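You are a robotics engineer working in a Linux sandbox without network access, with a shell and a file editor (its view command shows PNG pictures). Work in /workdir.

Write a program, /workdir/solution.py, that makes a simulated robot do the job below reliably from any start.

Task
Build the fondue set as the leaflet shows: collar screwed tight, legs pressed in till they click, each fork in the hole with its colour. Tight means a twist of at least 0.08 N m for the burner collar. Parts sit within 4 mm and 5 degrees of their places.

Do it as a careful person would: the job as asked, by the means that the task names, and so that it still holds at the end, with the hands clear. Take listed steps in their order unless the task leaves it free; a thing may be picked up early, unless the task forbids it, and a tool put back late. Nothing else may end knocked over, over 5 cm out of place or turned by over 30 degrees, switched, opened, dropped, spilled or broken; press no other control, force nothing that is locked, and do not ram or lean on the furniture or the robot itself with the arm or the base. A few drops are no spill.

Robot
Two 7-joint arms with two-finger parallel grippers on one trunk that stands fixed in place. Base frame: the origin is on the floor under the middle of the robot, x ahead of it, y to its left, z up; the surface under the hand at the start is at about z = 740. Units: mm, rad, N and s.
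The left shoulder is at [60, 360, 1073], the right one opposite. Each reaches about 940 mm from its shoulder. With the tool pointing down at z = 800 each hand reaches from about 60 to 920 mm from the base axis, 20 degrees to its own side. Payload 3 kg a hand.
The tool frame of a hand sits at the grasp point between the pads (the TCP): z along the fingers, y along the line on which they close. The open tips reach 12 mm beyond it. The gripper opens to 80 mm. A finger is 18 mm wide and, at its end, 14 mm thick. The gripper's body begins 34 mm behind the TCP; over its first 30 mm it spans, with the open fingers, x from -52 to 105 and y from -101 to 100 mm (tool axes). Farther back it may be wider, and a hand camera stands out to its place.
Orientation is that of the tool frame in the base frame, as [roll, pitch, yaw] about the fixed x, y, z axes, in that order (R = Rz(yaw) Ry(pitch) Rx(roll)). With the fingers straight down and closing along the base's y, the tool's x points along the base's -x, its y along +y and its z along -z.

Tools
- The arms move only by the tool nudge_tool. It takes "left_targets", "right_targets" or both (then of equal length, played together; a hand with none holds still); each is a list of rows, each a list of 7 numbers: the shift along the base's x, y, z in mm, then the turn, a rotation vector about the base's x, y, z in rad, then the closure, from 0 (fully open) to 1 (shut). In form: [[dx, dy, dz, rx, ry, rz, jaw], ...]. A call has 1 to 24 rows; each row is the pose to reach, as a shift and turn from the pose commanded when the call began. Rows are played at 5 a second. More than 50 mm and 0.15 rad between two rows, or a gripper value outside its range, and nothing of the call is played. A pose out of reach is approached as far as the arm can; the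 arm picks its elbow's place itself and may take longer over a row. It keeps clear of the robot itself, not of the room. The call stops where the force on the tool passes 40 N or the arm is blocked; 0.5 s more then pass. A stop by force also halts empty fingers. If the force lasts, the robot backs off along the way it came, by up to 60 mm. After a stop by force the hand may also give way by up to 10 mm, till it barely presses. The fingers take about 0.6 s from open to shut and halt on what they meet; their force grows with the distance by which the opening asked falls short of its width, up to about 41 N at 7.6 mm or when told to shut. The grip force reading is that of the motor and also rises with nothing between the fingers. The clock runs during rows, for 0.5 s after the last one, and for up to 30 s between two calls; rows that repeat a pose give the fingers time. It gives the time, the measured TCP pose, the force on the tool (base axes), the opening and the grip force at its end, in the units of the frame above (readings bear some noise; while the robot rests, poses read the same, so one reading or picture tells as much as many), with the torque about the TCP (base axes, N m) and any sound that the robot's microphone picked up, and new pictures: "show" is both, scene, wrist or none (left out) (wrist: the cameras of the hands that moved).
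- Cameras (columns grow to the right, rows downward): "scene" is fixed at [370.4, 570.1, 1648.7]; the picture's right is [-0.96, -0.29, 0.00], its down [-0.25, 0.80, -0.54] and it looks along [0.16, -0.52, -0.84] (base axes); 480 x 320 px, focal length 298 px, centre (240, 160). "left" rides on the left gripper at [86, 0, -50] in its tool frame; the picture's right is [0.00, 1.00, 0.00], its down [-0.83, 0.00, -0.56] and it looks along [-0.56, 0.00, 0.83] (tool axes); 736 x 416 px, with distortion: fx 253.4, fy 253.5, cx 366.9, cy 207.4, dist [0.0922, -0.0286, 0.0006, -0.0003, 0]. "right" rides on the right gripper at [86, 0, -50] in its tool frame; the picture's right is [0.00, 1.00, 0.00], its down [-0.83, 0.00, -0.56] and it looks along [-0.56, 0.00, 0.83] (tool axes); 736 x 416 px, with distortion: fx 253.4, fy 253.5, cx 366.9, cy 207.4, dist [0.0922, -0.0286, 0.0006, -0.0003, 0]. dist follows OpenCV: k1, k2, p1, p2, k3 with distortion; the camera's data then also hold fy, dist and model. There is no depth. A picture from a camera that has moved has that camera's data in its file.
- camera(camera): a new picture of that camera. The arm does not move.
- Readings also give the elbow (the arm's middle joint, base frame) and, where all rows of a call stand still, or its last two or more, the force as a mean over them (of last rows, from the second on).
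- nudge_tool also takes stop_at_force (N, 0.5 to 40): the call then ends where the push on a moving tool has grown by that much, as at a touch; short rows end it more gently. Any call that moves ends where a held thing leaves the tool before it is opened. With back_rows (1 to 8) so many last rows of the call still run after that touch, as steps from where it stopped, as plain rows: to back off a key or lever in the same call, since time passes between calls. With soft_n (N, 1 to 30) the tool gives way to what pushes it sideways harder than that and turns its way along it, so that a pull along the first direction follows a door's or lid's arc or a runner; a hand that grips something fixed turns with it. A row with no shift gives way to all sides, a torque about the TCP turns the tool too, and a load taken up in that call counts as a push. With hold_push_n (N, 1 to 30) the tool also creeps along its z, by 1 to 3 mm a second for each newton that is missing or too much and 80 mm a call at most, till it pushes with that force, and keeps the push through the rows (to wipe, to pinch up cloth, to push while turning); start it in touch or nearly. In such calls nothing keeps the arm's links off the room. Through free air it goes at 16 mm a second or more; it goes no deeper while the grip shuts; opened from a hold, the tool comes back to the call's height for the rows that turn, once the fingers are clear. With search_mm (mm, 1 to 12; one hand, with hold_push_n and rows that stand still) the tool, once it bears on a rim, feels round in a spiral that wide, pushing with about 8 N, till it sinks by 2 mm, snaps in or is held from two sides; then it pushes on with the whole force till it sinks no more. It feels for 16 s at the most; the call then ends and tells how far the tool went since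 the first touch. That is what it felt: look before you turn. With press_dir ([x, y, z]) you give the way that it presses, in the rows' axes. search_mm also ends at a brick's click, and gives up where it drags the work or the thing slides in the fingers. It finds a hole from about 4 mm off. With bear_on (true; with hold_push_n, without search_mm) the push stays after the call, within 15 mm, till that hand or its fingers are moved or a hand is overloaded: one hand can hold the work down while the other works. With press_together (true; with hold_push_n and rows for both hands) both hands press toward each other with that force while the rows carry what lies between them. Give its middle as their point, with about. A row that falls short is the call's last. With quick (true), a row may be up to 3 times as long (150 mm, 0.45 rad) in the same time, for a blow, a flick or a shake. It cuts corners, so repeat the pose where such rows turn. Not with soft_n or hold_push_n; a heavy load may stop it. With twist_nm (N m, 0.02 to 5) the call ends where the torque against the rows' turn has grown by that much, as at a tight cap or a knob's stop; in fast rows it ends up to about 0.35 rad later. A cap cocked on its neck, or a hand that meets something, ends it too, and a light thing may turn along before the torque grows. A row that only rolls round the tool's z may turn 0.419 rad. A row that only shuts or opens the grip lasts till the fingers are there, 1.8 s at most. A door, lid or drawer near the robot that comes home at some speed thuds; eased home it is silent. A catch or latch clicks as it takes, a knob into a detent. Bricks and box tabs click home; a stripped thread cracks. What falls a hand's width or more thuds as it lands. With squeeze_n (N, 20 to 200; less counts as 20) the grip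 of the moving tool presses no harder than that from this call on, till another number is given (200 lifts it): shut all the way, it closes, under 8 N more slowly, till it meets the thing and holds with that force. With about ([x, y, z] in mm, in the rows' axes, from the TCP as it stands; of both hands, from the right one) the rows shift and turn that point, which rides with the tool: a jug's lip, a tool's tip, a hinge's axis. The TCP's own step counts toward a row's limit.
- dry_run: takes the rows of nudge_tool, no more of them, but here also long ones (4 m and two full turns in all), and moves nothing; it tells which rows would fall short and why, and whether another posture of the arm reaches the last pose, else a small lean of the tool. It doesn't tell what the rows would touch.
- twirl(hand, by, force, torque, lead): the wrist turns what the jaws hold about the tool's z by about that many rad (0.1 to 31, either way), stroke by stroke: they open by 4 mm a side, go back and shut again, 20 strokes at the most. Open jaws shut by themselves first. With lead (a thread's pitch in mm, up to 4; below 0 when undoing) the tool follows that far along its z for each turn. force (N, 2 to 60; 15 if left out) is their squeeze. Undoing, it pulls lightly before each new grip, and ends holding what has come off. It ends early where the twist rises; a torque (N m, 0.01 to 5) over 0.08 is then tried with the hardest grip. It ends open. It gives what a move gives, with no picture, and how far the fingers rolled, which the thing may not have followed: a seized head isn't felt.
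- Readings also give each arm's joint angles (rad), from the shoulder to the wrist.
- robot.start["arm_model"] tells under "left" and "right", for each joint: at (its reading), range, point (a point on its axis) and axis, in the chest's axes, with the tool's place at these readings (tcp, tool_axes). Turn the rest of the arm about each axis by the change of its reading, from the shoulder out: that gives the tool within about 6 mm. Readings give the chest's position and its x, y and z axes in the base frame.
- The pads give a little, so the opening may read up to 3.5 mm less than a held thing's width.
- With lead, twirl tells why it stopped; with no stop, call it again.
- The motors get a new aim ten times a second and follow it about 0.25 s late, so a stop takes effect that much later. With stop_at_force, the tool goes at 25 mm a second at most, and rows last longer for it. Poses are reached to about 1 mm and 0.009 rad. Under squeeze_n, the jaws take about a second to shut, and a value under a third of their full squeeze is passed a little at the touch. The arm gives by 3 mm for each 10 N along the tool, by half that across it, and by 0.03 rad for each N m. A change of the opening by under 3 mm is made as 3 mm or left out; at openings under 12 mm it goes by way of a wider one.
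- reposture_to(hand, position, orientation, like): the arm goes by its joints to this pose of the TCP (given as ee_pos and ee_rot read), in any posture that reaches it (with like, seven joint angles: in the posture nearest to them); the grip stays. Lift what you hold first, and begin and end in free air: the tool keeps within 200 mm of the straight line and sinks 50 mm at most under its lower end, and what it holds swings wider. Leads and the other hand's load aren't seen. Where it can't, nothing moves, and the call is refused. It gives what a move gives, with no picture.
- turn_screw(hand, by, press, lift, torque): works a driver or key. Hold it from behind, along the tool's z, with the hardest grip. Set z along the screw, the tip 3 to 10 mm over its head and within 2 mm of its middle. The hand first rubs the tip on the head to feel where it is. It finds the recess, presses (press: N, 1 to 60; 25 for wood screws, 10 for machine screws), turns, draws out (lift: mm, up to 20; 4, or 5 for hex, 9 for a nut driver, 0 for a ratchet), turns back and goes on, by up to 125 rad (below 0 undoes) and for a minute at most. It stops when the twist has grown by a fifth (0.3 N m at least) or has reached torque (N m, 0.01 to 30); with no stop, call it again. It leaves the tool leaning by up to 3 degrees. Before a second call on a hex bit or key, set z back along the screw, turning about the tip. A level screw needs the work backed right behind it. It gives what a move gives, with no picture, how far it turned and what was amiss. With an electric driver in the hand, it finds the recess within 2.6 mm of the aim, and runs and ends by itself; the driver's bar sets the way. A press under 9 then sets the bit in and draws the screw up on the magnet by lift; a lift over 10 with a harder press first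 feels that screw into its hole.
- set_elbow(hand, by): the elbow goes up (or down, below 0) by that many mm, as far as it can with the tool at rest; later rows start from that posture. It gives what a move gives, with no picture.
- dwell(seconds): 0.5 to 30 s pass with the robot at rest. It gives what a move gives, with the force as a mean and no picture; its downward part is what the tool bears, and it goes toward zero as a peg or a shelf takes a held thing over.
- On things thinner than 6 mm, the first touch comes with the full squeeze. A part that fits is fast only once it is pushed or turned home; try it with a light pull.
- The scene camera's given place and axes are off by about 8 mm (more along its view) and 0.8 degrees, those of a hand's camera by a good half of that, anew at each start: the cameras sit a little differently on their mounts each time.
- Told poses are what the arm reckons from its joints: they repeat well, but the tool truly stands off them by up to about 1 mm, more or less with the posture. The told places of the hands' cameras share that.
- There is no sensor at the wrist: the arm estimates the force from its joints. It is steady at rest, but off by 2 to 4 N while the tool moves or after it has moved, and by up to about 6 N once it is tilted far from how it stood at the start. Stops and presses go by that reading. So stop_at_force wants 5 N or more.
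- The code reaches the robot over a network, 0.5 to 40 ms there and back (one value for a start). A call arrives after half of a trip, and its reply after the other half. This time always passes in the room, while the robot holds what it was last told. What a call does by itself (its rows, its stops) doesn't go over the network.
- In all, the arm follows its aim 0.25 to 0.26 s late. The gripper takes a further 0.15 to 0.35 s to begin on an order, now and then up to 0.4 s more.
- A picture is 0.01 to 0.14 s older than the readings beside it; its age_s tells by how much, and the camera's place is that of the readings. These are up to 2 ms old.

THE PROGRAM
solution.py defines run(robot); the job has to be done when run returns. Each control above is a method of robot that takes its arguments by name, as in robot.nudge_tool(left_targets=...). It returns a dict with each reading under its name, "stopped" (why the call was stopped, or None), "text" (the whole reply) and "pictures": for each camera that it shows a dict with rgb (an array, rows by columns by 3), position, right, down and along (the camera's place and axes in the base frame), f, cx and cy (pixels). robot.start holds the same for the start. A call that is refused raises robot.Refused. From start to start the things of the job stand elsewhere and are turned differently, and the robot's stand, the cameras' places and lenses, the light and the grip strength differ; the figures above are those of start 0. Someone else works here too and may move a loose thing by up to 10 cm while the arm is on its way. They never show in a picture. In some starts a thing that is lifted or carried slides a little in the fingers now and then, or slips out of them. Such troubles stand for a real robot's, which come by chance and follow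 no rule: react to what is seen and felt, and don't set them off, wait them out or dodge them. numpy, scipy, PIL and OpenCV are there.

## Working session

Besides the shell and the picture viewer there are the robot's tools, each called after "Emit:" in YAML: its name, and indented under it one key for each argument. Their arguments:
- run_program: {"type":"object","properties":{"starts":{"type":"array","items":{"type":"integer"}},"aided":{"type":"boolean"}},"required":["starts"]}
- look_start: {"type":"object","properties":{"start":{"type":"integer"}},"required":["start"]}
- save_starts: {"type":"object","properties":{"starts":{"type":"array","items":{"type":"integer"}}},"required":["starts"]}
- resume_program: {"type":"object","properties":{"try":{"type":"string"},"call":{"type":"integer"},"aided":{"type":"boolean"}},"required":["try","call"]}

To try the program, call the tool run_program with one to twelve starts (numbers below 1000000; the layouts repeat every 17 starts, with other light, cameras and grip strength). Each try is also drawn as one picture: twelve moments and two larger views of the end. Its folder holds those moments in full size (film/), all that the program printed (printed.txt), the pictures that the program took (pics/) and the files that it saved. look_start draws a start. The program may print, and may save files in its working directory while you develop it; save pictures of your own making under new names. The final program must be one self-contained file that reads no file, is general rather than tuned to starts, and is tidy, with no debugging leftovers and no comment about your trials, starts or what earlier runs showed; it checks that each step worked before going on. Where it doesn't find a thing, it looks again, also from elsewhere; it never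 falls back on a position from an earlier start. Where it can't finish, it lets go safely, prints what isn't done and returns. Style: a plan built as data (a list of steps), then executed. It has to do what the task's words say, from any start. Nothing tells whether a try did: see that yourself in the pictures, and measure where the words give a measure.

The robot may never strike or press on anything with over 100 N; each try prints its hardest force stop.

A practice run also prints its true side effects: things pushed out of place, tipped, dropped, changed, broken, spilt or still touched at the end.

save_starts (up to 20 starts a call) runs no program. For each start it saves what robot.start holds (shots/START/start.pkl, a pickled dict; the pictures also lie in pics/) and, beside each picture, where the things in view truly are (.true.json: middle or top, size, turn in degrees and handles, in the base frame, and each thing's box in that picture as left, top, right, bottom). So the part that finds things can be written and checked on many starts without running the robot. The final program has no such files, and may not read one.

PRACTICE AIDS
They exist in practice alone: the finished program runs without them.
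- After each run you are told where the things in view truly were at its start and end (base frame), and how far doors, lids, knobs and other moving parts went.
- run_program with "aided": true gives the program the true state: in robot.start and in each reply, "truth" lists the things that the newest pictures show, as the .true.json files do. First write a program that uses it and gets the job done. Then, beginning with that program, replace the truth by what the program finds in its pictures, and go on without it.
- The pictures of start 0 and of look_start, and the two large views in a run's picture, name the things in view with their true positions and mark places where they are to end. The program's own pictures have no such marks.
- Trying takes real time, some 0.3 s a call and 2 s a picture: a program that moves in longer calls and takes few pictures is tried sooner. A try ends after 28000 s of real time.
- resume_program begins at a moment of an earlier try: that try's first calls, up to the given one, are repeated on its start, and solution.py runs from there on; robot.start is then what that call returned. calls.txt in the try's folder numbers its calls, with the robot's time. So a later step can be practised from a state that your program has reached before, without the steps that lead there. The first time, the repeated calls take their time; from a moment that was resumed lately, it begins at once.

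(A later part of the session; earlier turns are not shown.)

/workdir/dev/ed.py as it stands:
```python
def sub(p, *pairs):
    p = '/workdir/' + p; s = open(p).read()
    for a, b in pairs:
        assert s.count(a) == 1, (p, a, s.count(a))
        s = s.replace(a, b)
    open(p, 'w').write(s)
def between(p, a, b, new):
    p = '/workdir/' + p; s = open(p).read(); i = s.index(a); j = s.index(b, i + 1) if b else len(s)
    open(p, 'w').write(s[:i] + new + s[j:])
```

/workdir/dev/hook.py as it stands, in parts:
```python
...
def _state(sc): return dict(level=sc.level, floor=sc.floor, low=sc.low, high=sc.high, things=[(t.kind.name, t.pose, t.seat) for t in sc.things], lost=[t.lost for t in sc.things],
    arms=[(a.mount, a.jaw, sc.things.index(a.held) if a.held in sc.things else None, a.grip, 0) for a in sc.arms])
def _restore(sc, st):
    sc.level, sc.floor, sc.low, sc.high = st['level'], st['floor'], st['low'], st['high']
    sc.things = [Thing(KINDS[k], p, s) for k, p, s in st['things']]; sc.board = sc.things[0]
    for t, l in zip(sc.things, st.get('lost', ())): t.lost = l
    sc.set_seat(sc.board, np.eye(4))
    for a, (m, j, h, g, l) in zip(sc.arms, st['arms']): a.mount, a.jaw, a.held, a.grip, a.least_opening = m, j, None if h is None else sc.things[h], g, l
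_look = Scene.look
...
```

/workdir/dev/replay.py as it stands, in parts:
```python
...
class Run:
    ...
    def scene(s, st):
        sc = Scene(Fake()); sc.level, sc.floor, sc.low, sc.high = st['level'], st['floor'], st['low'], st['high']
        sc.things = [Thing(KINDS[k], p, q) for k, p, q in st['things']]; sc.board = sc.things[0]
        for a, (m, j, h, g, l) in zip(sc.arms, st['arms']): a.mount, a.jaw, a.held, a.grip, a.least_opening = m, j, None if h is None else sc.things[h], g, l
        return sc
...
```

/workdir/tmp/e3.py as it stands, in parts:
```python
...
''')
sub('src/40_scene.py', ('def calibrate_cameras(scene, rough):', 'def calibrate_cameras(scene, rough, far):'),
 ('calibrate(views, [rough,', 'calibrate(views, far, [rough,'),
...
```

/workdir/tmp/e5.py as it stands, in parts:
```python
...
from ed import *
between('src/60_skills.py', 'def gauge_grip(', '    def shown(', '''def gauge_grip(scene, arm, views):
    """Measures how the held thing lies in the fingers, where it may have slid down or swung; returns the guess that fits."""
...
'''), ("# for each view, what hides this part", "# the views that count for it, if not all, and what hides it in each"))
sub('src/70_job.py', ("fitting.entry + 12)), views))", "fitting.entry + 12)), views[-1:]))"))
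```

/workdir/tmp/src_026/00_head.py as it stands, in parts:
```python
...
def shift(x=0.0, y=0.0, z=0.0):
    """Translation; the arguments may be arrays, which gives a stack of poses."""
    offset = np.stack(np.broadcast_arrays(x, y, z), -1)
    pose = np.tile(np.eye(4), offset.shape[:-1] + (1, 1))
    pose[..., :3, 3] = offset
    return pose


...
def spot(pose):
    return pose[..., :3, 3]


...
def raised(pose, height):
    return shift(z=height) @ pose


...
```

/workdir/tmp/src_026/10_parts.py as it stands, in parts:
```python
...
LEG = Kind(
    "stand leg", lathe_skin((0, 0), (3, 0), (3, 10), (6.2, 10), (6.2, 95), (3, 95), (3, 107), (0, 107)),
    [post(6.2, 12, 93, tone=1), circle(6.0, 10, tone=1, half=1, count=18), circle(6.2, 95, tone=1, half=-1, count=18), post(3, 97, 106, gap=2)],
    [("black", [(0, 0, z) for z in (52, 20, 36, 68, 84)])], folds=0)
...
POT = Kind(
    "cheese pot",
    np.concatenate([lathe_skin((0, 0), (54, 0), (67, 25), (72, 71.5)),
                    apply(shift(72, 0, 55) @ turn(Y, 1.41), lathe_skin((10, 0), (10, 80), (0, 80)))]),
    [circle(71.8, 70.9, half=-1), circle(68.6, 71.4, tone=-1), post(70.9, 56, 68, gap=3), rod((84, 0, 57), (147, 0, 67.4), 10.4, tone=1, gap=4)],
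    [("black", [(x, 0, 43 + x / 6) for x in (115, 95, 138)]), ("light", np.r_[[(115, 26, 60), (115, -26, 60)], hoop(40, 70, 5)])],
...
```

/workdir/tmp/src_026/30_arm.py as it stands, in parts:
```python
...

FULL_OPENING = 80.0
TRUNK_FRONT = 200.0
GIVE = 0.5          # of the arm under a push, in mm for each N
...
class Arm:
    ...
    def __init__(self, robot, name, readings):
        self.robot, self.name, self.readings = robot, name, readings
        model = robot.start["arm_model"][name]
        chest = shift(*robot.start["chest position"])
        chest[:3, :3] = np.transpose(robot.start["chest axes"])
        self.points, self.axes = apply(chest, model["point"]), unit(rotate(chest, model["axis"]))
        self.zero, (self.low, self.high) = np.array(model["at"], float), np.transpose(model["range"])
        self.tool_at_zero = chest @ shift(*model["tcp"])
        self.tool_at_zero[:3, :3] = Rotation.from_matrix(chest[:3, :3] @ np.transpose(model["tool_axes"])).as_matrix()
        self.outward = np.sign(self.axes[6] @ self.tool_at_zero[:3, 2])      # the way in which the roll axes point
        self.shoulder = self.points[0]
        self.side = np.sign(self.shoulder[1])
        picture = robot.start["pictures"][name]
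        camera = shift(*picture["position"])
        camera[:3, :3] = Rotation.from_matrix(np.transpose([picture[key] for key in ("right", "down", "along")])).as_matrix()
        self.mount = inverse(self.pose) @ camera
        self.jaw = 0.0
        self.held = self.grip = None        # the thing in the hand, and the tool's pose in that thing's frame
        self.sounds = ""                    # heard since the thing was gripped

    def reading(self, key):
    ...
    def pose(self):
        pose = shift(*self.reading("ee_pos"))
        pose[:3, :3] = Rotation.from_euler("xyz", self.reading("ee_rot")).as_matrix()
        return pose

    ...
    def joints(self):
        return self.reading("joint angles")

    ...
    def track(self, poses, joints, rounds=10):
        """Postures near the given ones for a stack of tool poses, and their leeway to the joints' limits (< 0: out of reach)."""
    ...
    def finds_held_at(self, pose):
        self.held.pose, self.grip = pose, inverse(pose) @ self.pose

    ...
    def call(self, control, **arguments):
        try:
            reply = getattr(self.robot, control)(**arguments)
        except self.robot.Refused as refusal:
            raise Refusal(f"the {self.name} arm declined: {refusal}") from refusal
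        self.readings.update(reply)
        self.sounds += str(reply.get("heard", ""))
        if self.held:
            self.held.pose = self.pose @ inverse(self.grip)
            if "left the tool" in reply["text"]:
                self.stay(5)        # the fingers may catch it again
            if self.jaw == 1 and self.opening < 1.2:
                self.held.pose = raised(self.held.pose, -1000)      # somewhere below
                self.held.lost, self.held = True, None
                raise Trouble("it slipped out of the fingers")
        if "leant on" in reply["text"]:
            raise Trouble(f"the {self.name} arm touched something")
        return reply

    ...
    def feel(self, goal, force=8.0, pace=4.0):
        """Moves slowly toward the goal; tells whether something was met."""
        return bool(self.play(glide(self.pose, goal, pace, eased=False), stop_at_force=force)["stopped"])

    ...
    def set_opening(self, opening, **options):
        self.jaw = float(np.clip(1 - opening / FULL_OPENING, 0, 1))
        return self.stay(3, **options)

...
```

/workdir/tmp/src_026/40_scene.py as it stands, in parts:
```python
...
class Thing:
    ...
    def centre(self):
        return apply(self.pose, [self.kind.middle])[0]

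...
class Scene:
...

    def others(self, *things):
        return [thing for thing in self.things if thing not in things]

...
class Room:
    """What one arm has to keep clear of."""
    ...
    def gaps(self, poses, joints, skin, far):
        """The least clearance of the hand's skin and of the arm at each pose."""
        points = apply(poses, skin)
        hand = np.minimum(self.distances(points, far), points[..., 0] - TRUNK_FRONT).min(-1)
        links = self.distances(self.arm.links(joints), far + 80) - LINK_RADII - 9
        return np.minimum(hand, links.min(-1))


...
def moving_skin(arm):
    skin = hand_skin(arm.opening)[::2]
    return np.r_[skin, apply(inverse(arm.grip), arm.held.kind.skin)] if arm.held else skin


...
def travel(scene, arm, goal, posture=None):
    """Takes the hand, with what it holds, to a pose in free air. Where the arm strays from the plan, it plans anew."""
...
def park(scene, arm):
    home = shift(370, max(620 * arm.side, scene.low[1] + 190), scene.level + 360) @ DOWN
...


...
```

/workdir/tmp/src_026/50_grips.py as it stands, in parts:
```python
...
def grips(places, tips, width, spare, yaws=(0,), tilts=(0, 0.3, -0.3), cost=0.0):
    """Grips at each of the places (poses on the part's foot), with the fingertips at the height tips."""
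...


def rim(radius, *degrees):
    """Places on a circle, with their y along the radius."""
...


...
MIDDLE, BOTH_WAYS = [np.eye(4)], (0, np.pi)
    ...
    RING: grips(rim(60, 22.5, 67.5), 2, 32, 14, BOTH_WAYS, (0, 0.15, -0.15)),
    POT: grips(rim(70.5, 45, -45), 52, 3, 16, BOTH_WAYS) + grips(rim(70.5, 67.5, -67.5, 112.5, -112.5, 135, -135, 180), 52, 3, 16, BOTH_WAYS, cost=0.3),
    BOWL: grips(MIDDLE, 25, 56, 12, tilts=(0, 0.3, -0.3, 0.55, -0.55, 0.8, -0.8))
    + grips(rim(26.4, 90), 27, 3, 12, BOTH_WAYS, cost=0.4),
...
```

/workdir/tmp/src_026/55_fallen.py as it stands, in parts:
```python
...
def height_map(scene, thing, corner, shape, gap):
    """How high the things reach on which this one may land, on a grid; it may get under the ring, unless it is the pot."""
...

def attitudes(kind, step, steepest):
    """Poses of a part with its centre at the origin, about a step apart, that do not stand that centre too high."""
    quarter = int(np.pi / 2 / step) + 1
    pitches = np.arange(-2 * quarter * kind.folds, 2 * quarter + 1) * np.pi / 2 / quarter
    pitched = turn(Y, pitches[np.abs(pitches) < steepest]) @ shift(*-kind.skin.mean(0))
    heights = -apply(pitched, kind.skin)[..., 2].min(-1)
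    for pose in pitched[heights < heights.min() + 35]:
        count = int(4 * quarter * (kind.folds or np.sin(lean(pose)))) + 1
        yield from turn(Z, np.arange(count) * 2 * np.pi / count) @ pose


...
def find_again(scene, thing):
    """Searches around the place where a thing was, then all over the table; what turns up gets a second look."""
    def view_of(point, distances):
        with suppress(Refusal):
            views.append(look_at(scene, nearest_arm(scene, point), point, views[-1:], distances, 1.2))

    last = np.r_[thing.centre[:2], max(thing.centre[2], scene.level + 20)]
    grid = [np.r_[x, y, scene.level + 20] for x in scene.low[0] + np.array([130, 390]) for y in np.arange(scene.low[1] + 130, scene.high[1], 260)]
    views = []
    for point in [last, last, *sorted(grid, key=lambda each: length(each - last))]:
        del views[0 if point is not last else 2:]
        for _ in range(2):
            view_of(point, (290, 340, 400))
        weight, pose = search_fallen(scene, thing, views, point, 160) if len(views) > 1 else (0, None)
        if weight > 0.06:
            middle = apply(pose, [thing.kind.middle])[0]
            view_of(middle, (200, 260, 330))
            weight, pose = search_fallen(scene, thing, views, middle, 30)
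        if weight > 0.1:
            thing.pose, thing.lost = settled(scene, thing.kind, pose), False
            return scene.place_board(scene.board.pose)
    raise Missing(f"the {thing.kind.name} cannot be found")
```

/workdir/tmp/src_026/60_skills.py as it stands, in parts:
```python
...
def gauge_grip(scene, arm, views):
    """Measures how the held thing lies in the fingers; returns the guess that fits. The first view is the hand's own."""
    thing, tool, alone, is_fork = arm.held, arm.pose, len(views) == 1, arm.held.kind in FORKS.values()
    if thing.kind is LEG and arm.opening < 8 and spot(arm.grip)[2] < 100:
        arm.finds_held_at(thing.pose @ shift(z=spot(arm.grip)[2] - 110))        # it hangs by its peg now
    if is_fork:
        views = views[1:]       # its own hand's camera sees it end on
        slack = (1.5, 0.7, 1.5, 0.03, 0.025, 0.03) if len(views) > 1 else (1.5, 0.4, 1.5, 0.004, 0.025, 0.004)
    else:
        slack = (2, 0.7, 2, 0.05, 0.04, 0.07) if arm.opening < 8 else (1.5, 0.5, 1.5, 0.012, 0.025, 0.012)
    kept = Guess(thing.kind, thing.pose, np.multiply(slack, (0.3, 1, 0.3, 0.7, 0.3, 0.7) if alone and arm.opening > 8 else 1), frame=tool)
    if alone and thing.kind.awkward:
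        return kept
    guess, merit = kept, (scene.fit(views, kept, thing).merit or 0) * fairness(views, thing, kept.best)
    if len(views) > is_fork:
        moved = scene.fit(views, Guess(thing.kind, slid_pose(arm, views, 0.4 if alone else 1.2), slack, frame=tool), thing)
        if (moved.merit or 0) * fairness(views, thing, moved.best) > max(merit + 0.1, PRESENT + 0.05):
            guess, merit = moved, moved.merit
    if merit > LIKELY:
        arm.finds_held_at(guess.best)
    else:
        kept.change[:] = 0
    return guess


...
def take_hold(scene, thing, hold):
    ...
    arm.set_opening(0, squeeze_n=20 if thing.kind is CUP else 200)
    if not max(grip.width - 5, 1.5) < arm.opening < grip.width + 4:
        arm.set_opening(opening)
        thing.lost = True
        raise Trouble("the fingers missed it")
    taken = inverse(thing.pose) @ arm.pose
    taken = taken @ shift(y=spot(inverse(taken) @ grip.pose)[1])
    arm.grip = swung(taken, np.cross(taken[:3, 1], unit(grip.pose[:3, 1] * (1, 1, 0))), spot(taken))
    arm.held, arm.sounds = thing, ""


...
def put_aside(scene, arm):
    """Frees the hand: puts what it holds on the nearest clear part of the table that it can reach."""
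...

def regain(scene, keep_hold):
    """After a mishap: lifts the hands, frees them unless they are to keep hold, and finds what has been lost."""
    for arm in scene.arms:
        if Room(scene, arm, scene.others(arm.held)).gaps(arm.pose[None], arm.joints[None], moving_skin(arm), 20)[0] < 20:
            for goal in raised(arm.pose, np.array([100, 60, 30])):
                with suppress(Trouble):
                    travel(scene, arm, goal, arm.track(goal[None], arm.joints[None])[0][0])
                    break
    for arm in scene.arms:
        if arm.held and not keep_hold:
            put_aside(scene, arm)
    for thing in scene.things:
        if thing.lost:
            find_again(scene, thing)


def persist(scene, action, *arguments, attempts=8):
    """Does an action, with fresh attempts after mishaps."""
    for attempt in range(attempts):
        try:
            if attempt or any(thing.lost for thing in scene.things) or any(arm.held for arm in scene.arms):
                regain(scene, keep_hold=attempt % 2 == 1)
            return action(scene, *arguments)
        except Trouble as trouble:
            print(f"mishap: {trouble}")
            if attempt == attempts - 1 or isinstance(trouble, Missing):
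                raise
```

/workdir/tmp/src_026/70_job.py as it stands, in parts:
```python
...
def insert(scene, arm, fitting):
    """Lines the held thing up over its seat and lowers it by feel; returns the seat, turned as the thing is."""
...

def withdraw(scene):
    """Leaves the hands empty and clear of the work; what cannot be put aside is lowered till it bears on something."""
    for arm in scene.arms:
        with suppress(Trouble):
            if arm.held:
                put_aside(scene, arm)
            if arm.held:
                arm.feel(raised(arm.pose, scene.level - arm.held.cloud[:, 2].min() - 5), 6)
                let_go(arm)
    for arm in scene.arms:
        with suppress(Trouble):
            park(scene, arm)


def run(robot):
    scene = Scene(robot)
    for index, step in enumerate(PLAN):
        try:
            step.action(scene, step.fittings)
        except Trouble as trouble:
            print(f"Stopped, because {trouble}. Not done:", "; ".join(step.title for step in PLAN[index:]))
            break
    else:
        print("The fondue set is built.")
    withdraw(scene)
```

```bash
cd /workdir; python3 - <<'EOF'
import sys; sys.path.insert(0,'dev')
from ed import *
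sub('src/30_arm.py',
('''        self.sounds = ""                    # heard since the thing was gripped
''','''        self.span, self.sounds = 0.0, ""    # the opening with which it was gripped, and what has been heard since
'''),
('''            if self.jaw == 1 and self.opening < 1.2:
                self.held.pose = raised(self.held.pose, -1000)      # somewhere below
''','''            if self.jaw == 1 and self.opening < max(self.span - 4, SHUT):
'''),
('''FULL_OPENING = 80.0
''','''FULL_OPENING, SHUT = 80.0, 1.2
'''))
sub('src/55_fallen.py',
('''def attitudes(kind''','''def let_sink(scene, thing):
    """Takes a fallen thing to lie on what was right under it, till it is found."""
    cloud, gap = thing.cloud, 3.0
    corner = cloud[:, :2].min(0)
    cells = np.rint((cloud[:, :2] - corner) / gap).astype(int)
    beneath = height_map(scene, thing, corner, cells.max(0) + 1, gap)[tuple(cells.T)]
    thing.pose = raised(thing.pose, min((beneath - cloud[:, 2]).max(), 0))


def attitudes(kind'''),
('''max(thing.centre[2], scene.level + 20)]''','''thing.cloud[:, 2].min() + 20]'''))
sub('src/60_skills.py',
('''    if thing.kind is LEG and arm.opening < 8 and spot(arm.grip)[2] < 100:
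        arm.finds_held_at(thing.pose @ shift(z=spot(arm.grip)[2] - 110))        # it hangs by its peg now
''',''),
('''    arm.held, arm.sounds = thing, ""
''','''    arm.held, arm.span, arm.sounds = thing, arm.opening, ""
'''))
between('src/60_skills.py', 'def regain(', 'def persist(', '''def abandon(scene, arm):
    """Lowers whatever hangs in the fingers till it bears on something, and opens them."""
    arm.feel(raised(arm.pose, scene.level + 15 - spot(arm.pose)[2]), 6)
    arm.set_opening(arm.opening + 12)


def lift_clear(scene, arm):
    """Raises a hand that is near something; by feel, if no way up is sure to be free."""
    if Room(scene, arm, scene.others(arm.held)).gaps(arm.pose[None], arm.joints[None], moving_skin(arm), 20)[0] < 20:
        for goal in raised(arm.pose, np.array([100, 60, 30])):
            with suppress(Trouble):
                return travel(scene, arm, goal, arm.track(goal[None], arm.joints[None])[0][0])
        arm.feel(raised(arm.pose, 60))


def regain(scene, keep_hold):
    """After a mishap: lifts the hands, frees them unless they are to keep hold, and finds what has been lost."""
    lost = [thing for thing in scene.things if thing.lost]
    for thing in lost:
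        let_sink(scene, thing)
    for arm in scene.arms:
        if not arm.held and arm.jaw == 1 and arm.opening > SHUT:        # what slipped has been caught by its end
            abandon(scene, arm)
        lift_clear(scene, arm)
    for arm in scene.arms:
        if arm.held and not keep_hold:
            put_aside(scene, arm)
    for thing in lost:
        find_again(scene, thing)


''')
sub('src/60_skills.py', ('attempts=8', 'attempts=10'))
sub('src/70_job.py',
('''                arm.feel(raised(arm.pose, scene.level - arm.held.cloud[:, 2].min() - 5), 6)
''','''                abandon(scene, arm)
'''))
sub('src/50_grips.py',
('''    POT: grips(rim(70.5, 45, -45), 52, 3, 16, BOTH_WAYS) + grips(rim(70.5, 67.5, -67.5, 112.5, -112.5, 135, -135, 180), 52, 3, 16, BOTH_WAYS, cost=0.3),
''','''    POT: [grip for degrees, cost in ((45, 0), (67.5, 0.3), (112.5, 0.3), (135, 0.3), (180, 0.9))
          for grip in grips(rim(70.5, *{degrees, 360 - degrees}), 52, 3, 16, BOTH_WAYS, cost=cost)],
'''))
EOF
sed -n '/^def abandon/,/^def persist/p' src/60_skills.py; sed -i 's/a.grip, 0) for a in sc.arms/a.grip, a.span) for a in sc.arms/; s/a.least_opening = /a.span = /' dev/hook.py; grep -n least_opening dev/*.py; dev/build.sh dev/hook.py
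```

```text
def abandon(scene, arm):
    """Lowers whatever hangs in the fingers till it bears on something, and opens them."""
    arm.feel(raised(arm.pose, scene.level + 15 - spot(arm.pose)[2]), 6)
    arm.set_opening(arm.opening + 12)


def lift_clear(scene, arm):
    """Raises a hand that is near something; by feel, if no way up is sure to be free."""
    if Room(scene, arm, scene.others(arm.held)).gaps(arm.pose[None], arm.joints[None], moving_skin(arm), 20)[0] < 20:
        for goal in raised(arm.pose, np.array([100, 60, 30])):
            with suppress(Trouble):
                return travel(scene, arm, goal, arm.track(goal[None], arm.joints[None])[0][0])
        arm.feel(raised(arm.pose, 60))


def regain(scene, keep_hold):
    """After a mishap: lifts the hands, frees them unless they are to keep hold, and finds what has been lost."""
    lost = [thing for thing in scene.things if thing.lost]
    for thing in lost:
        let_sink(scene, thing)
    for arm in scene.arms:
        if not arm.held and arm.jaw == 1 and arm.opening > SHUT:        # what slipped has been caught by its end
            abandon(scene, arm)
        lift_clear(scene, arm)
    for arm in scene.arms:
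        if arm.held and not keep_hold:
            put_aside(scene, arm)
    for thing in lost:
        find_again(scene, thing)


def persist(scene, action, *arguments, attempts=10):
dev/replay.py:16:        for a, (m, j, h, g, l) in zip(sc.arms, st['arms']): a.mount, a.jaw, a.held, a.grip, a.least_opening = m, j, None if h is None else sc.things[h], g, l
2201 solution.py
```

```bash
cd /workdir; python3 - <<'EOF'
import sys; sys.path.insert(0,'dev')
from ed import *
between('src/60_skills.py', 'def abandon(', 'def lift_clear(', '''def abandon(scene, arm):
    """If the fingers pinch something, lowers it till it bears on what is under it, and opens them."""
    if arm.jaw == 1 and arm.opening > SHUT:
        arm.feel(raised(arm.pose, scene.level + 15 - spot(arm.pose)[2]), 6)
        arm.held = None
        arm.set_opening(arm.opening + 12)


''')
between('src/60_skills.py', 'def regain(', 'def persist(', '''def regain(scene, keep_hold):
    """After a mishap: lifts the hands, frees them unless they are to keep hold, and finds what has been lost."""
    for thing in scene.lost():
        let_sink(scene, thing)
    for arm in scene.arms:
        if not arm.held:
            abandon(scene, arm)         # the fingers may have caught the end of what slipped
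        lift_clear(scene, arm)
    for arm in scene.arms:
        if arm.held and not keep_hold:
            put_aside(scene, arm)
    for thing in scene.lost():
        find_again(scene, thing)


''')
sub('src/60_skills.py', ('if attempt or any(thing.lost for thing in scene.things) or any(arm.held for arm in scene.arms):', 'if attempt or scene.lost() or any(arm.held for arm in scene.arms):'))
sub('src/40_scene.py', ('''    def others(self, *things):''', '''    def lost(self):
        return [thing for thing in self.things if thing.lost]

    def others(self, *things):'''))
between('src/70_job.py', 'def withdraw(', 'def run(', '''def withdraw(scene):
    """Leaves the hands empty and clear of the work."""
    for arm in scene.arms:
        with suppress(Trouble):
            if arm.held:
                put_aside(scene, arm)
            abandon(scene, arm)
            lift_clear(scene, arm)
    for arm in scene.arms:
        with suppress(Trouble):
            park(scene, arm)


''')
EOF
sed -i 's/a.least_opening = /a.span = /' dev/replay.py; dev/build.sh dev/hook.py; cd dev; time OMP_NUM_THREADS=1 python3 fake.py 3 2>&1 | tail -8
```

```text
2204 solution.py
3: snuR0.5 bowR1.0 > bowR1.1 > R0.4 R0.4 R0.4 R0.3 {260,90} {260,90} rinR0.4 potR0.9 {360,90} bowR0.9 bowR1.1 bowR1.2 raiL4.2 purL2.8(74,200) > purL1.7(74,200) {360,76} whiL4.0(74,150) > whiL1.7(74,200) {280,61} bluL2.7(74,200) {280,61} greL5.2(74,150) > greL1.6(74,200) {360,59} yelL0.5(74,153) {360,59} redL0.6(74,153) {360,74} {260,90} {260,90} {260,88} {260,90} | 1020s sim 78s
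real	1m26.819s
user	1m26.604s
sys	0m0.172s
```

Emit:
run_program:
  starts: [38,39,40,41,42,43]
  aided: true

```text
start 38: the program ran to its end; ended at 1582 s after 843 calls; force stops 0; side effects: none; picture: runs/027_start38/film.png
truly, at the start (base frame, mm): fondue board middle [656.0, -109.0, 761.0], turned -90.0 degrees; burner bowl middle [507.0, -365.0, 753.0], turned -79.0 degrees; fuel cup middle [481.0, -256.0, 756.0], turned -70.0 degrees; snuffer middle [484.0, -105.0, 753.0], turned -103.0 degrees; pot ring middle [530.0, -524.0, 748.0], turned -100.0 degrees; cheese pot middle [751.0, -487.0, 778.0], turned -154.0 degrees; fork rail middle [848.0, 82.0, 762.0], turned 177.0 degrees; red dipping fork middle [564.0, 272.0, 760.0], turned -66.0 degrees; yellow dipping fork middle [521.0, 365.0, 760.0], turned -66.0 degrees; green dipping fork middle [592.0, 210.0, 760.0], turned -66.0 degrees; blue dipping fork middle [535.0, 334.0, 760.0], turned -66.0 degrees; white dipping fork middle [578.0, 241.0, 760.0], turned -66.0 degrees; purple dipping fork middle [550.0, 303.0, 760.0], turned -66.0 degrees; pickle bowl middle [829.0, 242.0, 761.0], turned 94.0 degrees; pickle bowl middle [831.0, -124.0, 761.0], turned -128.0 degrees; pickle bowl middle [826.0, -241.0, 761.0], turned 39.0 degrees
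truly, at the end (base frame, mm): fondue board middle [656.0, -109.0, 761.0], turned -90.0 degrees; burner bowl middle [626.0, -110.0, 767.0], turned -91.0 degrees; snuffer middle [656.0, -109.0, 807.0], turned -103.0 degrees; pot ring middle [657.0, -109.0, 860.0], turned -90.0 degrees; cheese pot middle [696.0, -123.0, 898.0], turned 70.0 degrees; fork rail middle [657.0, 36.0, 788.0], turned -90.0 degrees; red dipping fork middle [591.0, 44.0, 873.0], turned 108.0 degrees; yellow dipping fork middle [619.0, 44.0, 873.0], turned 107.0 degrees; green dipping fork middle [644.0, 43.0, 873.0], turned 108.0 degrees; blue dipping fork middle [666.0, 41.0, 873.0], turned 127.0 degrees; white dipping fork middle [691.0, 41.0, 873.0], turned 127.0 degrees; purple dipping fork middle [716.0, 43.0, 873.0], turned 126.0 degrees; pickle bowl middle [588.0, -244.0, 775.0], turned 82.0 degrees; pickle bowl middle [656.0, -244.0, 775.0], turned -144.0 degrees; pickle bowl middle [722.0, -245.0, 775.0], turned 128.0 degrees; burner collar middle [655.0, -110.0, 787.0], turned 89.0 degrees

start 39: the program ran to its end; ended at 1570 s after 821 calls; force stops 0; side effects: none; picture: runs/027_start39/film.png
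truly, at the start (base frame, mm): fondue board middle [651.0, 9.0, 761.0], turned -92.0 degrees; burner bowl middle [648.0, -238.0, 753.0], turned -107.0 degrees; fuel cup middle [462.0, -169.0, 756.0], turned -83.0 degrees; snuffer middle [433.0, 100.0, 753.0], turned 148.0 degrees; pot ring middle [593.0, -445.0, 748.0], turned -108.0 degrees; cheese pot middle [865.0, -364.0, 778.0], turned -110.0 degrees; fork rail middle [835.0, 236.0, 762.0], turned 91.0 degrees; red dipping fork middle [612.0, 358.0, 760.0], turned -87.0 degrees; yellow dipping fork middle [607.0, 460.0, 760.0], turned -87.0 degrees; green dipping fork middle [616.0, 290.0, 760.0], turned -87.0 degrees; blue dipping fork middle [609.0, 426.0, 760.0], turned -87.0 degrees; white dipping fork middle [614.0, 324.0, 760.0], turned -87.0 degrees; purple dipping fork middle [610.0, 392.0, 760.0], turned -87.0 degrees; pickle bowl middle [827.0, 364.0, 761.0], turned 103.0 degrees; pickle bowl middle [830.0, 121.0, 761.0], turned 107.0 degrees; pickle bowl middle [838.0, -44.0, 761.0], turned -147.0 degrees
truly, at the end (base frame, mm): fondue board middle [651.0, 9.0, 761.0], turned -92.0 degrees; burner bowl middle [622.0, 10.0, 767.0], turned -93.0 degrees; snuffer middle [652.0, 8.0, 807.0], turned 42.0 degrees; pot ring middle [652.0, 10.0, 860.0], turned -92.0 degrees; cheese pot middle [690.0, -5.0, 898.0], turned 67.0 degrees; fork rail middle [655.0, 154.0, 788.0], turned -92.0 degrees; red dipping fork middle [591.0, 164.0, 873.0], turned 110.0 degrees; yellow dipping fork middle [617.0, 163.0, 873.0], turned 111.0 degrees; green dipping fork middle [642.0, 162.0, 873.0], turned 110.0 degrees; blue dipping fork middle [667.0, 159.0, 873.0], turned 126.0 degrees; white dipping fork middle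 [693.0, 160.0, 873.0], turned 122.0 degrees; purple dipping fork middle [716.0, 159.0, 873.0], turned 137.0 degrees; pickle bowl middle [582.0, -124.0, 775.0], turned 176.0 degrees; pickle bowl middle [713.0, -127.0, 775.0], turned 75.0 degrees; pickle bowl middle [647.0, -125.0, 775.0], turned -105.0 degrees; burner collar middle [651.0, 8.0, 787.0], turned -32.0 degrees

start 40: the program ran to its end; ended at 1809 s after 965 calls; force stops 0; side effects: none; picture: runs/027_start40/film.png
truly, at the start (base frame, mm): fondue board middle [663.0, -64.0, 761.0], turned -87.0 degrees; burner bowl middle [574.0, -306.0, 753.0], turned -76.0 degrees; fuel cup middle [469.0, -331.0, 756.0], turned -115.0 degrees; snuffer middle [472.0, -62.0, 753.0], turned 93.0 degrees; pot ring middle [500.0, -497.0, 748.0], turned 41.0 degrees; cheese pot middle [810.0, -462.0, 778.0], turned -148.0 degrees; fork rail middle [855.0, 255.0, 762.0], turned -78.0 degrees; red dipping fork middle [598.0, 222.0, 760.0], turned -86.0 degrees; yellow dipping fork middle [591.0, 324.0, 760.0], turned -86.0 degrees; green dipping fork middle [603.0, 154.0, 760.0], turned -86.0 degrees; blue dipping fork middle [594.0, 290.0, 760.0], turned -86.0 degrees; white dipping fork middle [601.0, 188.0, 760.0], turned -86.0 degrees; purple dipping fork middle [596.0, 256.0, 760.0], turned -86.0 degrees; pickle bowl middle [858.0, -6.0, 761.0], turned -55.0 degrees; pickle bowl middle [842.0, 123.0, 761.0], turned -64.0 degrees; pickle bowl middle [831.0, -246.0, 761.0], turned -75.0 degrees
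truly, at the end (base frame, mm): fondue board middle [663.0, -64.0, 761.0], turned -87.0 degrees; burner bowl middle [633.0, -66.0, 767.0], turned -88.0 degrees; snuffer middle [663.0, -64.0, 807.0], turned 67.0 degrees; pot ring middle [664.0, -64.0, 860.0], turned 94.0 degrees; cheese pot middle [702.0, -74.0, 898.0], turned 74.0 degrees; fork rail middle [655.0, 81.0, 788.0], turned -87.0 degrees; red dipping fork middle [589.0, 82.0, 873.0], turned 111.0 degrees; yellow dipping fork middle [617.0, 87.0, 873.0], turned 113.0 degrees; green dipping fork middle [640.0, 85.0, 873.0], turned 112.0 degrees; blue dipping fork middle [667.0, 87.0, 873.0], turned 112.0 degrees; white dipping fork middle [687.0, 91.0, 873.0], turned 116.0 degrees; purple dipping fork middle [714.0, 92.0, 873.0], turned 130.0 degrees; pickle bowl middle [671.0, -198.0, 775.0], turned -111.0 degrees; pickle bowl middle [606.0, -202.0, 775.0], turned 0.0 degrees; pickle bowl middle [737.0, -195.0, 775.0], turned 18.0 degrees; burner collar middle [662.0, -65.0, 787.0], turned -58.0 degrees

start 41: the program ran to its end; ended at 1527 s after 804 calls; force stops 0; side effects: none; picture: runs/027_start41/film.png
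truly, at the start (base frame, mm): fondue board middle [667.0, 7.0, 761.0], turned -92.0 degrees; burner bowl middle [539.0, -302.0, 753.0], turned 12.0 degrees; fuel cup middle [516.0, -198.0, 756.0], turned -176.0 degrees; snuffer middle [498.0, 71.0, 753.0], turned -73.0 degrees; pot ring middle [564.0, -471.0, 748.0], turned 165.0 degrees; cheese pot middle [830.0, -344.0, 778.0], turned -63.0 degrees; fork rail middle [818.0, 351.0, 762.0], turned -177.0 degrees; red dipping fork middle [643.0, 386.0, 760.0], turned -91.0 degrees; yellow dipping fork middle [645.0, 488.0, 760.0], turned -91.0 degrees; green dipping fork middle [642.0, 318.0, 760.0], turned -91.0 degrees; blue dipping fork middle [645.0, 454.0, 760.0], turned -91.0 degrees; white dipping fork middle [643.0, 352.0, 760.0], turned -91.0 degrees; purple dipping fork middle [644.0, 420.0, 760.0], turned -91.0 degrees; pickle bowl middle [834.0, 142.0, 761.0], turned 124.0 degrees; pickle bowl middle [838.0, 11.0, 761.0], turned 19.0 degrees; pickle bowl middle [846.0, -157.0, 761.0], turned 36.0 degrees
truly, at the end (base frame, mm): fondue board middle [667.0, 7.0, 761.0], turned -92.0 degrees; burner bowl middle [637.0, 8.0, 767.0], turned -93.0 degrees; snuffer middle [666.0, 6.0, 807.0], turned -89.0 degrees; pot ring middle [667.0, 8.0, 860.0], turned 178.0 degrees; cheese pot middle [704.0, -8.0, 898.0], turned 70.0 degrees; fork rail middle [670.0, 152.0, 788.0], turned -92.0 degrees; red dipping fork middle [605.0, 160.0, 873.0], turned 106.0 degrees; yellow dipping fork middle [631.0, 158.0, 873.0], turned 107.0 degrees; green dipping fork middle [655.0, 158.0, 873.0], turned 121.0 degrees; blue dipping fork middle [680.0, 159.0, 873.0], turned 120.0 degrees; white dipping fork middle [706.0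, 158.0, 873.0], turned 121.0 degrees; purple dipping fork middle [729.0, 156.0, 873.0], turned 142.0 degrees; pickle bowl middle [598.0, -126.0, 775.0], turned 125.0 degrees; pickle bowl middle [663.0, -127.0, 775.0], turned -13.0 degrees; pickle bowl middle [728.0, -129.0, 775.0], turned 110.0 degrees; burner collar middle [666.0, 7.0, 787.0], turned 177.0 degrees

start 42: the program ran to its end; ended at 1818 s after 950 calls; force stops 0; side effects: none; picture: runs/027_start42/film.png
truly, at the start (base frame, mm): fondue board middle [663.0, -150.0, 761.0], turned -90.0 degrees; burner bowl middle [497.0, -416.0, 753.0], turned -95.0 degrees; fuel cup middle [605.0, -376.0, 756.0], turned -128.0 degrees; snuffer middle [486.0, -107.0, 753.0], turned -163.0 degrees; pot ring middle [526.0, -627.0, 748.0], turned 63.0 degrees; cheese pot middle [805.0, -536.0, 778.0], turned -29.0 degrees; fork rail middle [852.0, 158.0, 762.0], turned -37.0 degrees; red dipping fork middle [537.0, 208.0, 760.0], turned -86.0 degrees; yellow dipping fork middle [529.0, 309.0, 760.0], turned -86.0 degrees; green dipping fork middle [541.0, 140.0, 760.0], turned -86.0 degrees; blue dipping fork middle [532.0, 275.0, 760.0], turned -86.0 degrees; white dipping fork middle [539.0, 174.0, 760.0], turned -86.0 degrees; purple dipping fork middle [534.0, 242.0, 760.0], turned -86.0 degrees; pickle bowl middle [863.0, -60.0, 761.0], turned -2.0 degrees; pickle bowl middle [829.0, -149.0, 761.0], turned -85.0 degrees; pickle bowl middle [834.0, -295.0, 761.0], turned -149.0 degrees
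truly, at the end (base frame, mm): fondue board middle [663.0, -150.0, 761.0], turned -90.0 degrees; burner bowl middle [633.0, -151.0, 767.0], turned -89.0 degrees; snuffer middle [662.0, -149.0, 807.0], turned -176.0 degrees; pot ring middle [664.0, -150.0, 860.0], turned 90.0 degrees; cheese pot middle [702.0, -164.0, 898.0], turned 69.0 degrees; fork rail middle [663.0, -5.0, 788.0], turned -90.0 degrees; red dipping fork middle [598.0, 3.0, 873.0], turned 113.0 degrees; yellow dipping fork middle [624.0, 0.0, 873.0], turned 109.0 degrees; green dipping fork middle [650.0, 0.0, 873.0], turned 108.0 degrees; blue dipping fork middle [671.0, 2.0, 873.0], turned 127.0 degrees; white dipping fork middle [695.0, 2.0, 873.0], turned 126.0 degrees; purple dipping fork middle [723.0, 1.0, 873.0], turned 128.0 degrees; pickle bowl middle [596.0, -286.0, 775.0], turned -47.0 degrees; pickle bowl middle [663.0, -285.0, 775.0], turned -84.0 degrees; pickle bowl middle [729.0, -285.0, 775.0], turned -104.0 degrees; burner collar middle [663.0, -150.0, 787.0], turned 121.0 degrees

start 43: the program ran to its end; ended at 1619 s after 863 calls; force stops 0; side effects: none; picture: runs/027_start43/film.png
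truly, at the start (base frame, mm): fondue board middle [544.0, 10.0, 761.0], turned -90.0 degrees; burner bowl middle [407.0, -261.0, 753.0], turned -85.0 degrees; fuel cup middle [371.0, -86.0, 756.0], turned 135.0 degrees; snuffer middle [339.0, 105.0, 753.0], turned 112.0 degrees; pot ring middle [436.0, -418.0, 748.0], turned -10.0 degrees; cheese pot middle [613.0, -317.0, 778.0], turned -2.0 degrees; fork rail middle [665.0, 364.0, 762.0], turned 10.0 degrees; red dipping fork middle [472.0, 335.0, 760.0], turned -84.0 degrees; yellow dipping fork middle [460.0, 436.0, 760.0], turned -84.0 degrees; green dipping fork middle [480.0, 267.0, 760.0], turned -84.0 degrees; blue dipping fork middle [464.0, 402.0, 760.0], turned -84.0 degrees; white dipping fork middle [476.0, 301.0, 760.0], turned -84.0 degrees; purple dipping fork middle [468.0, 369.0, 760.0], turned -84.0 degrees; pickle bowl middle [740.0, -8.0, 761.0], turned 6.0 degrees; pickle bowl middle [740.0, -103.0, 761.0], turned 3.0 degrees; pickle bowl middle [759.0, 185.0, 761.0], turned 43.0 degrees
truly, at the end (base frame, mm): fondue board middle [544.0, 10.0, 761.0], turned -90.0 degrees; burner bowl middle [514.0, 10.0, 767.0], turned -90.0 degrees; snuffer middle [544.0, 10.0, 807.0], turned 128.0 degrees; pot ring middle [544.0, 10.0, 860.0], turned 0.0 degrees; cheese pot middle [581.0, -3.0, 898.0], turned 70.0 degrees; fork rail middle [544.0, 155.0, 788.0], turned -90.0 degrees; red dipping fork middle [478.0, 159.0, 873.0], turned 107.0 degrees; yellow dipping fork middle [512.0, 163.0, 873.0], turned 112.0 degrees; green dipping fork middle [530.0, 160.0, 873.0], turned 107.0 degrees; blue dipping fork middle [555.0, 160.0, 873.0], turned 128.0 degrees; white dipping fork middle [576.0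, 162.0, 873.0], turned 127.0 degrees; purple dipping fork middle [615.0, 162.0, 873.0], turned 126.0 degrees; pickle bowl middle [611.0, -125.0, 775.0], turned 141.0 degrees; pickle bowl middle [544.0, -125.0, 775.0], turned -12.0 degrees; pickle bowl middle [479.0, -125.0, 775.0], turned 133.0 degrees; burner collar middle [544.0, 9.0, 787.0], turned 0.0 degrees
```

```bash
cd /workdir; for r in runs/027_start*; do echo "== $r"; grep -E 'RESULT|!!|found again|rescue|fallen|END|GRIP' $r/log.txt | cut -c1-200; done
```

```text
== runs/027_start38
[366]   GRIP changed [-0.23  0.05 -0.65] [-3.27 -0.31  0.84] op 3.4
[398]   GRIP changed [-0.78 -0.44 -0.98] [4.43 0.68 1.66] op 5.0
[420]   GRIP changed [-0.6  -0.76 -2.55] [4.77 0.67 1.19] op 5.2
[453]   GRIP changed [ 0.42 -0.73 -1.48] [ 4.96  0.73 -0.35] op 5.2
[840] !! The fondue set is built.
[843] END t=1582 real=2328
== runs/027_start39
[411]   GRIP changed [-0.65  0.53 -1.3 ] [-3.91 -1.3  -1.36] op 4.4
[431]   GRIP changed [-0.15 -0.85 -2.08] [5.69 0.33 0.19] op 3.7
[819] !! The fondue set is built.
[821] END t=1570 real=2276
== runs/027_start40
[348]   GRIP changed [-0.91  0.08  0.2 ] [-3.22 -0.38  0.39] op 3.4
[377] !! mishap: it does not sit right
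[398]   GRIP changed [1.88 0.35 0.15] [ 3.31 -1.32  0.77] op 3.4
[427] !! mishap: it does not sit right
[458]   GRIP changed [-1.68  0.63  0.08] [-2.1   1.5   0.85] op 3.4
[481] !! mishap: the right arm fell short
[541]   GRIP changed [-0.41 -0.54 -1.15] [4.92 0.69 0.67] op 4.3
[563]   GRIP changed [-1.24  0.66 -2.35] [-4.68  0.04 -2.36] op 5.0
[962] !! The fondue set is built.
[965] END t=1808 real=2736
== runs/027_start41
[376]   GRIP changed [-0.97  0.52  0.04] [-1.79 -0.62  1.66] op 3.5
[424]   GRIP changed [-0.19  0.49 -2.44] [-5.07  0.29 -0.37] op 3.8
[455]   GRIP changed [-0.54 -0.62 -1.63] [5.02 0.34 0.81] op 5.2
[801] !! The fondue set is built.
[804] END t=1527 real=2248
== runs/027_start42
[171]   GRIP changed [ 0.89 -0.09  3.22] [0.01 0.42 0.  ] op 15.8
[390]   GRIP changed [-1.24 -1.02  0.2 ] [2.83 0.2  0.06] op 3.3
[431]   GRIP changed [-1.53 -0.59 -2.15] [ 5.48 -0.1   2.41] op 3.5
[452]   GRIP changed [-1.24 -0.31 -2.45] [ 4.27 -1.21  2.27] op 3.3
[455]   GRIP changed [ 0.91 -0.18  3.25] [ 3.01  1.06 -1.2 ] op 3.1
[947] !! The fondue set is built.
[950] END t=1818 real=2605
== runs/027_start43
[321]   GRIP changed [-1.94 -0.34  1.71] [ 1.28  0.29 -1.21] op 3.3
[377]   GRIP changed [-1.04 -1.02 -1.7 ] [4.9  0.15 1.92] op 4.8
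[858] !! The fondue set is built.
[863] END t=1619 real=2430
```

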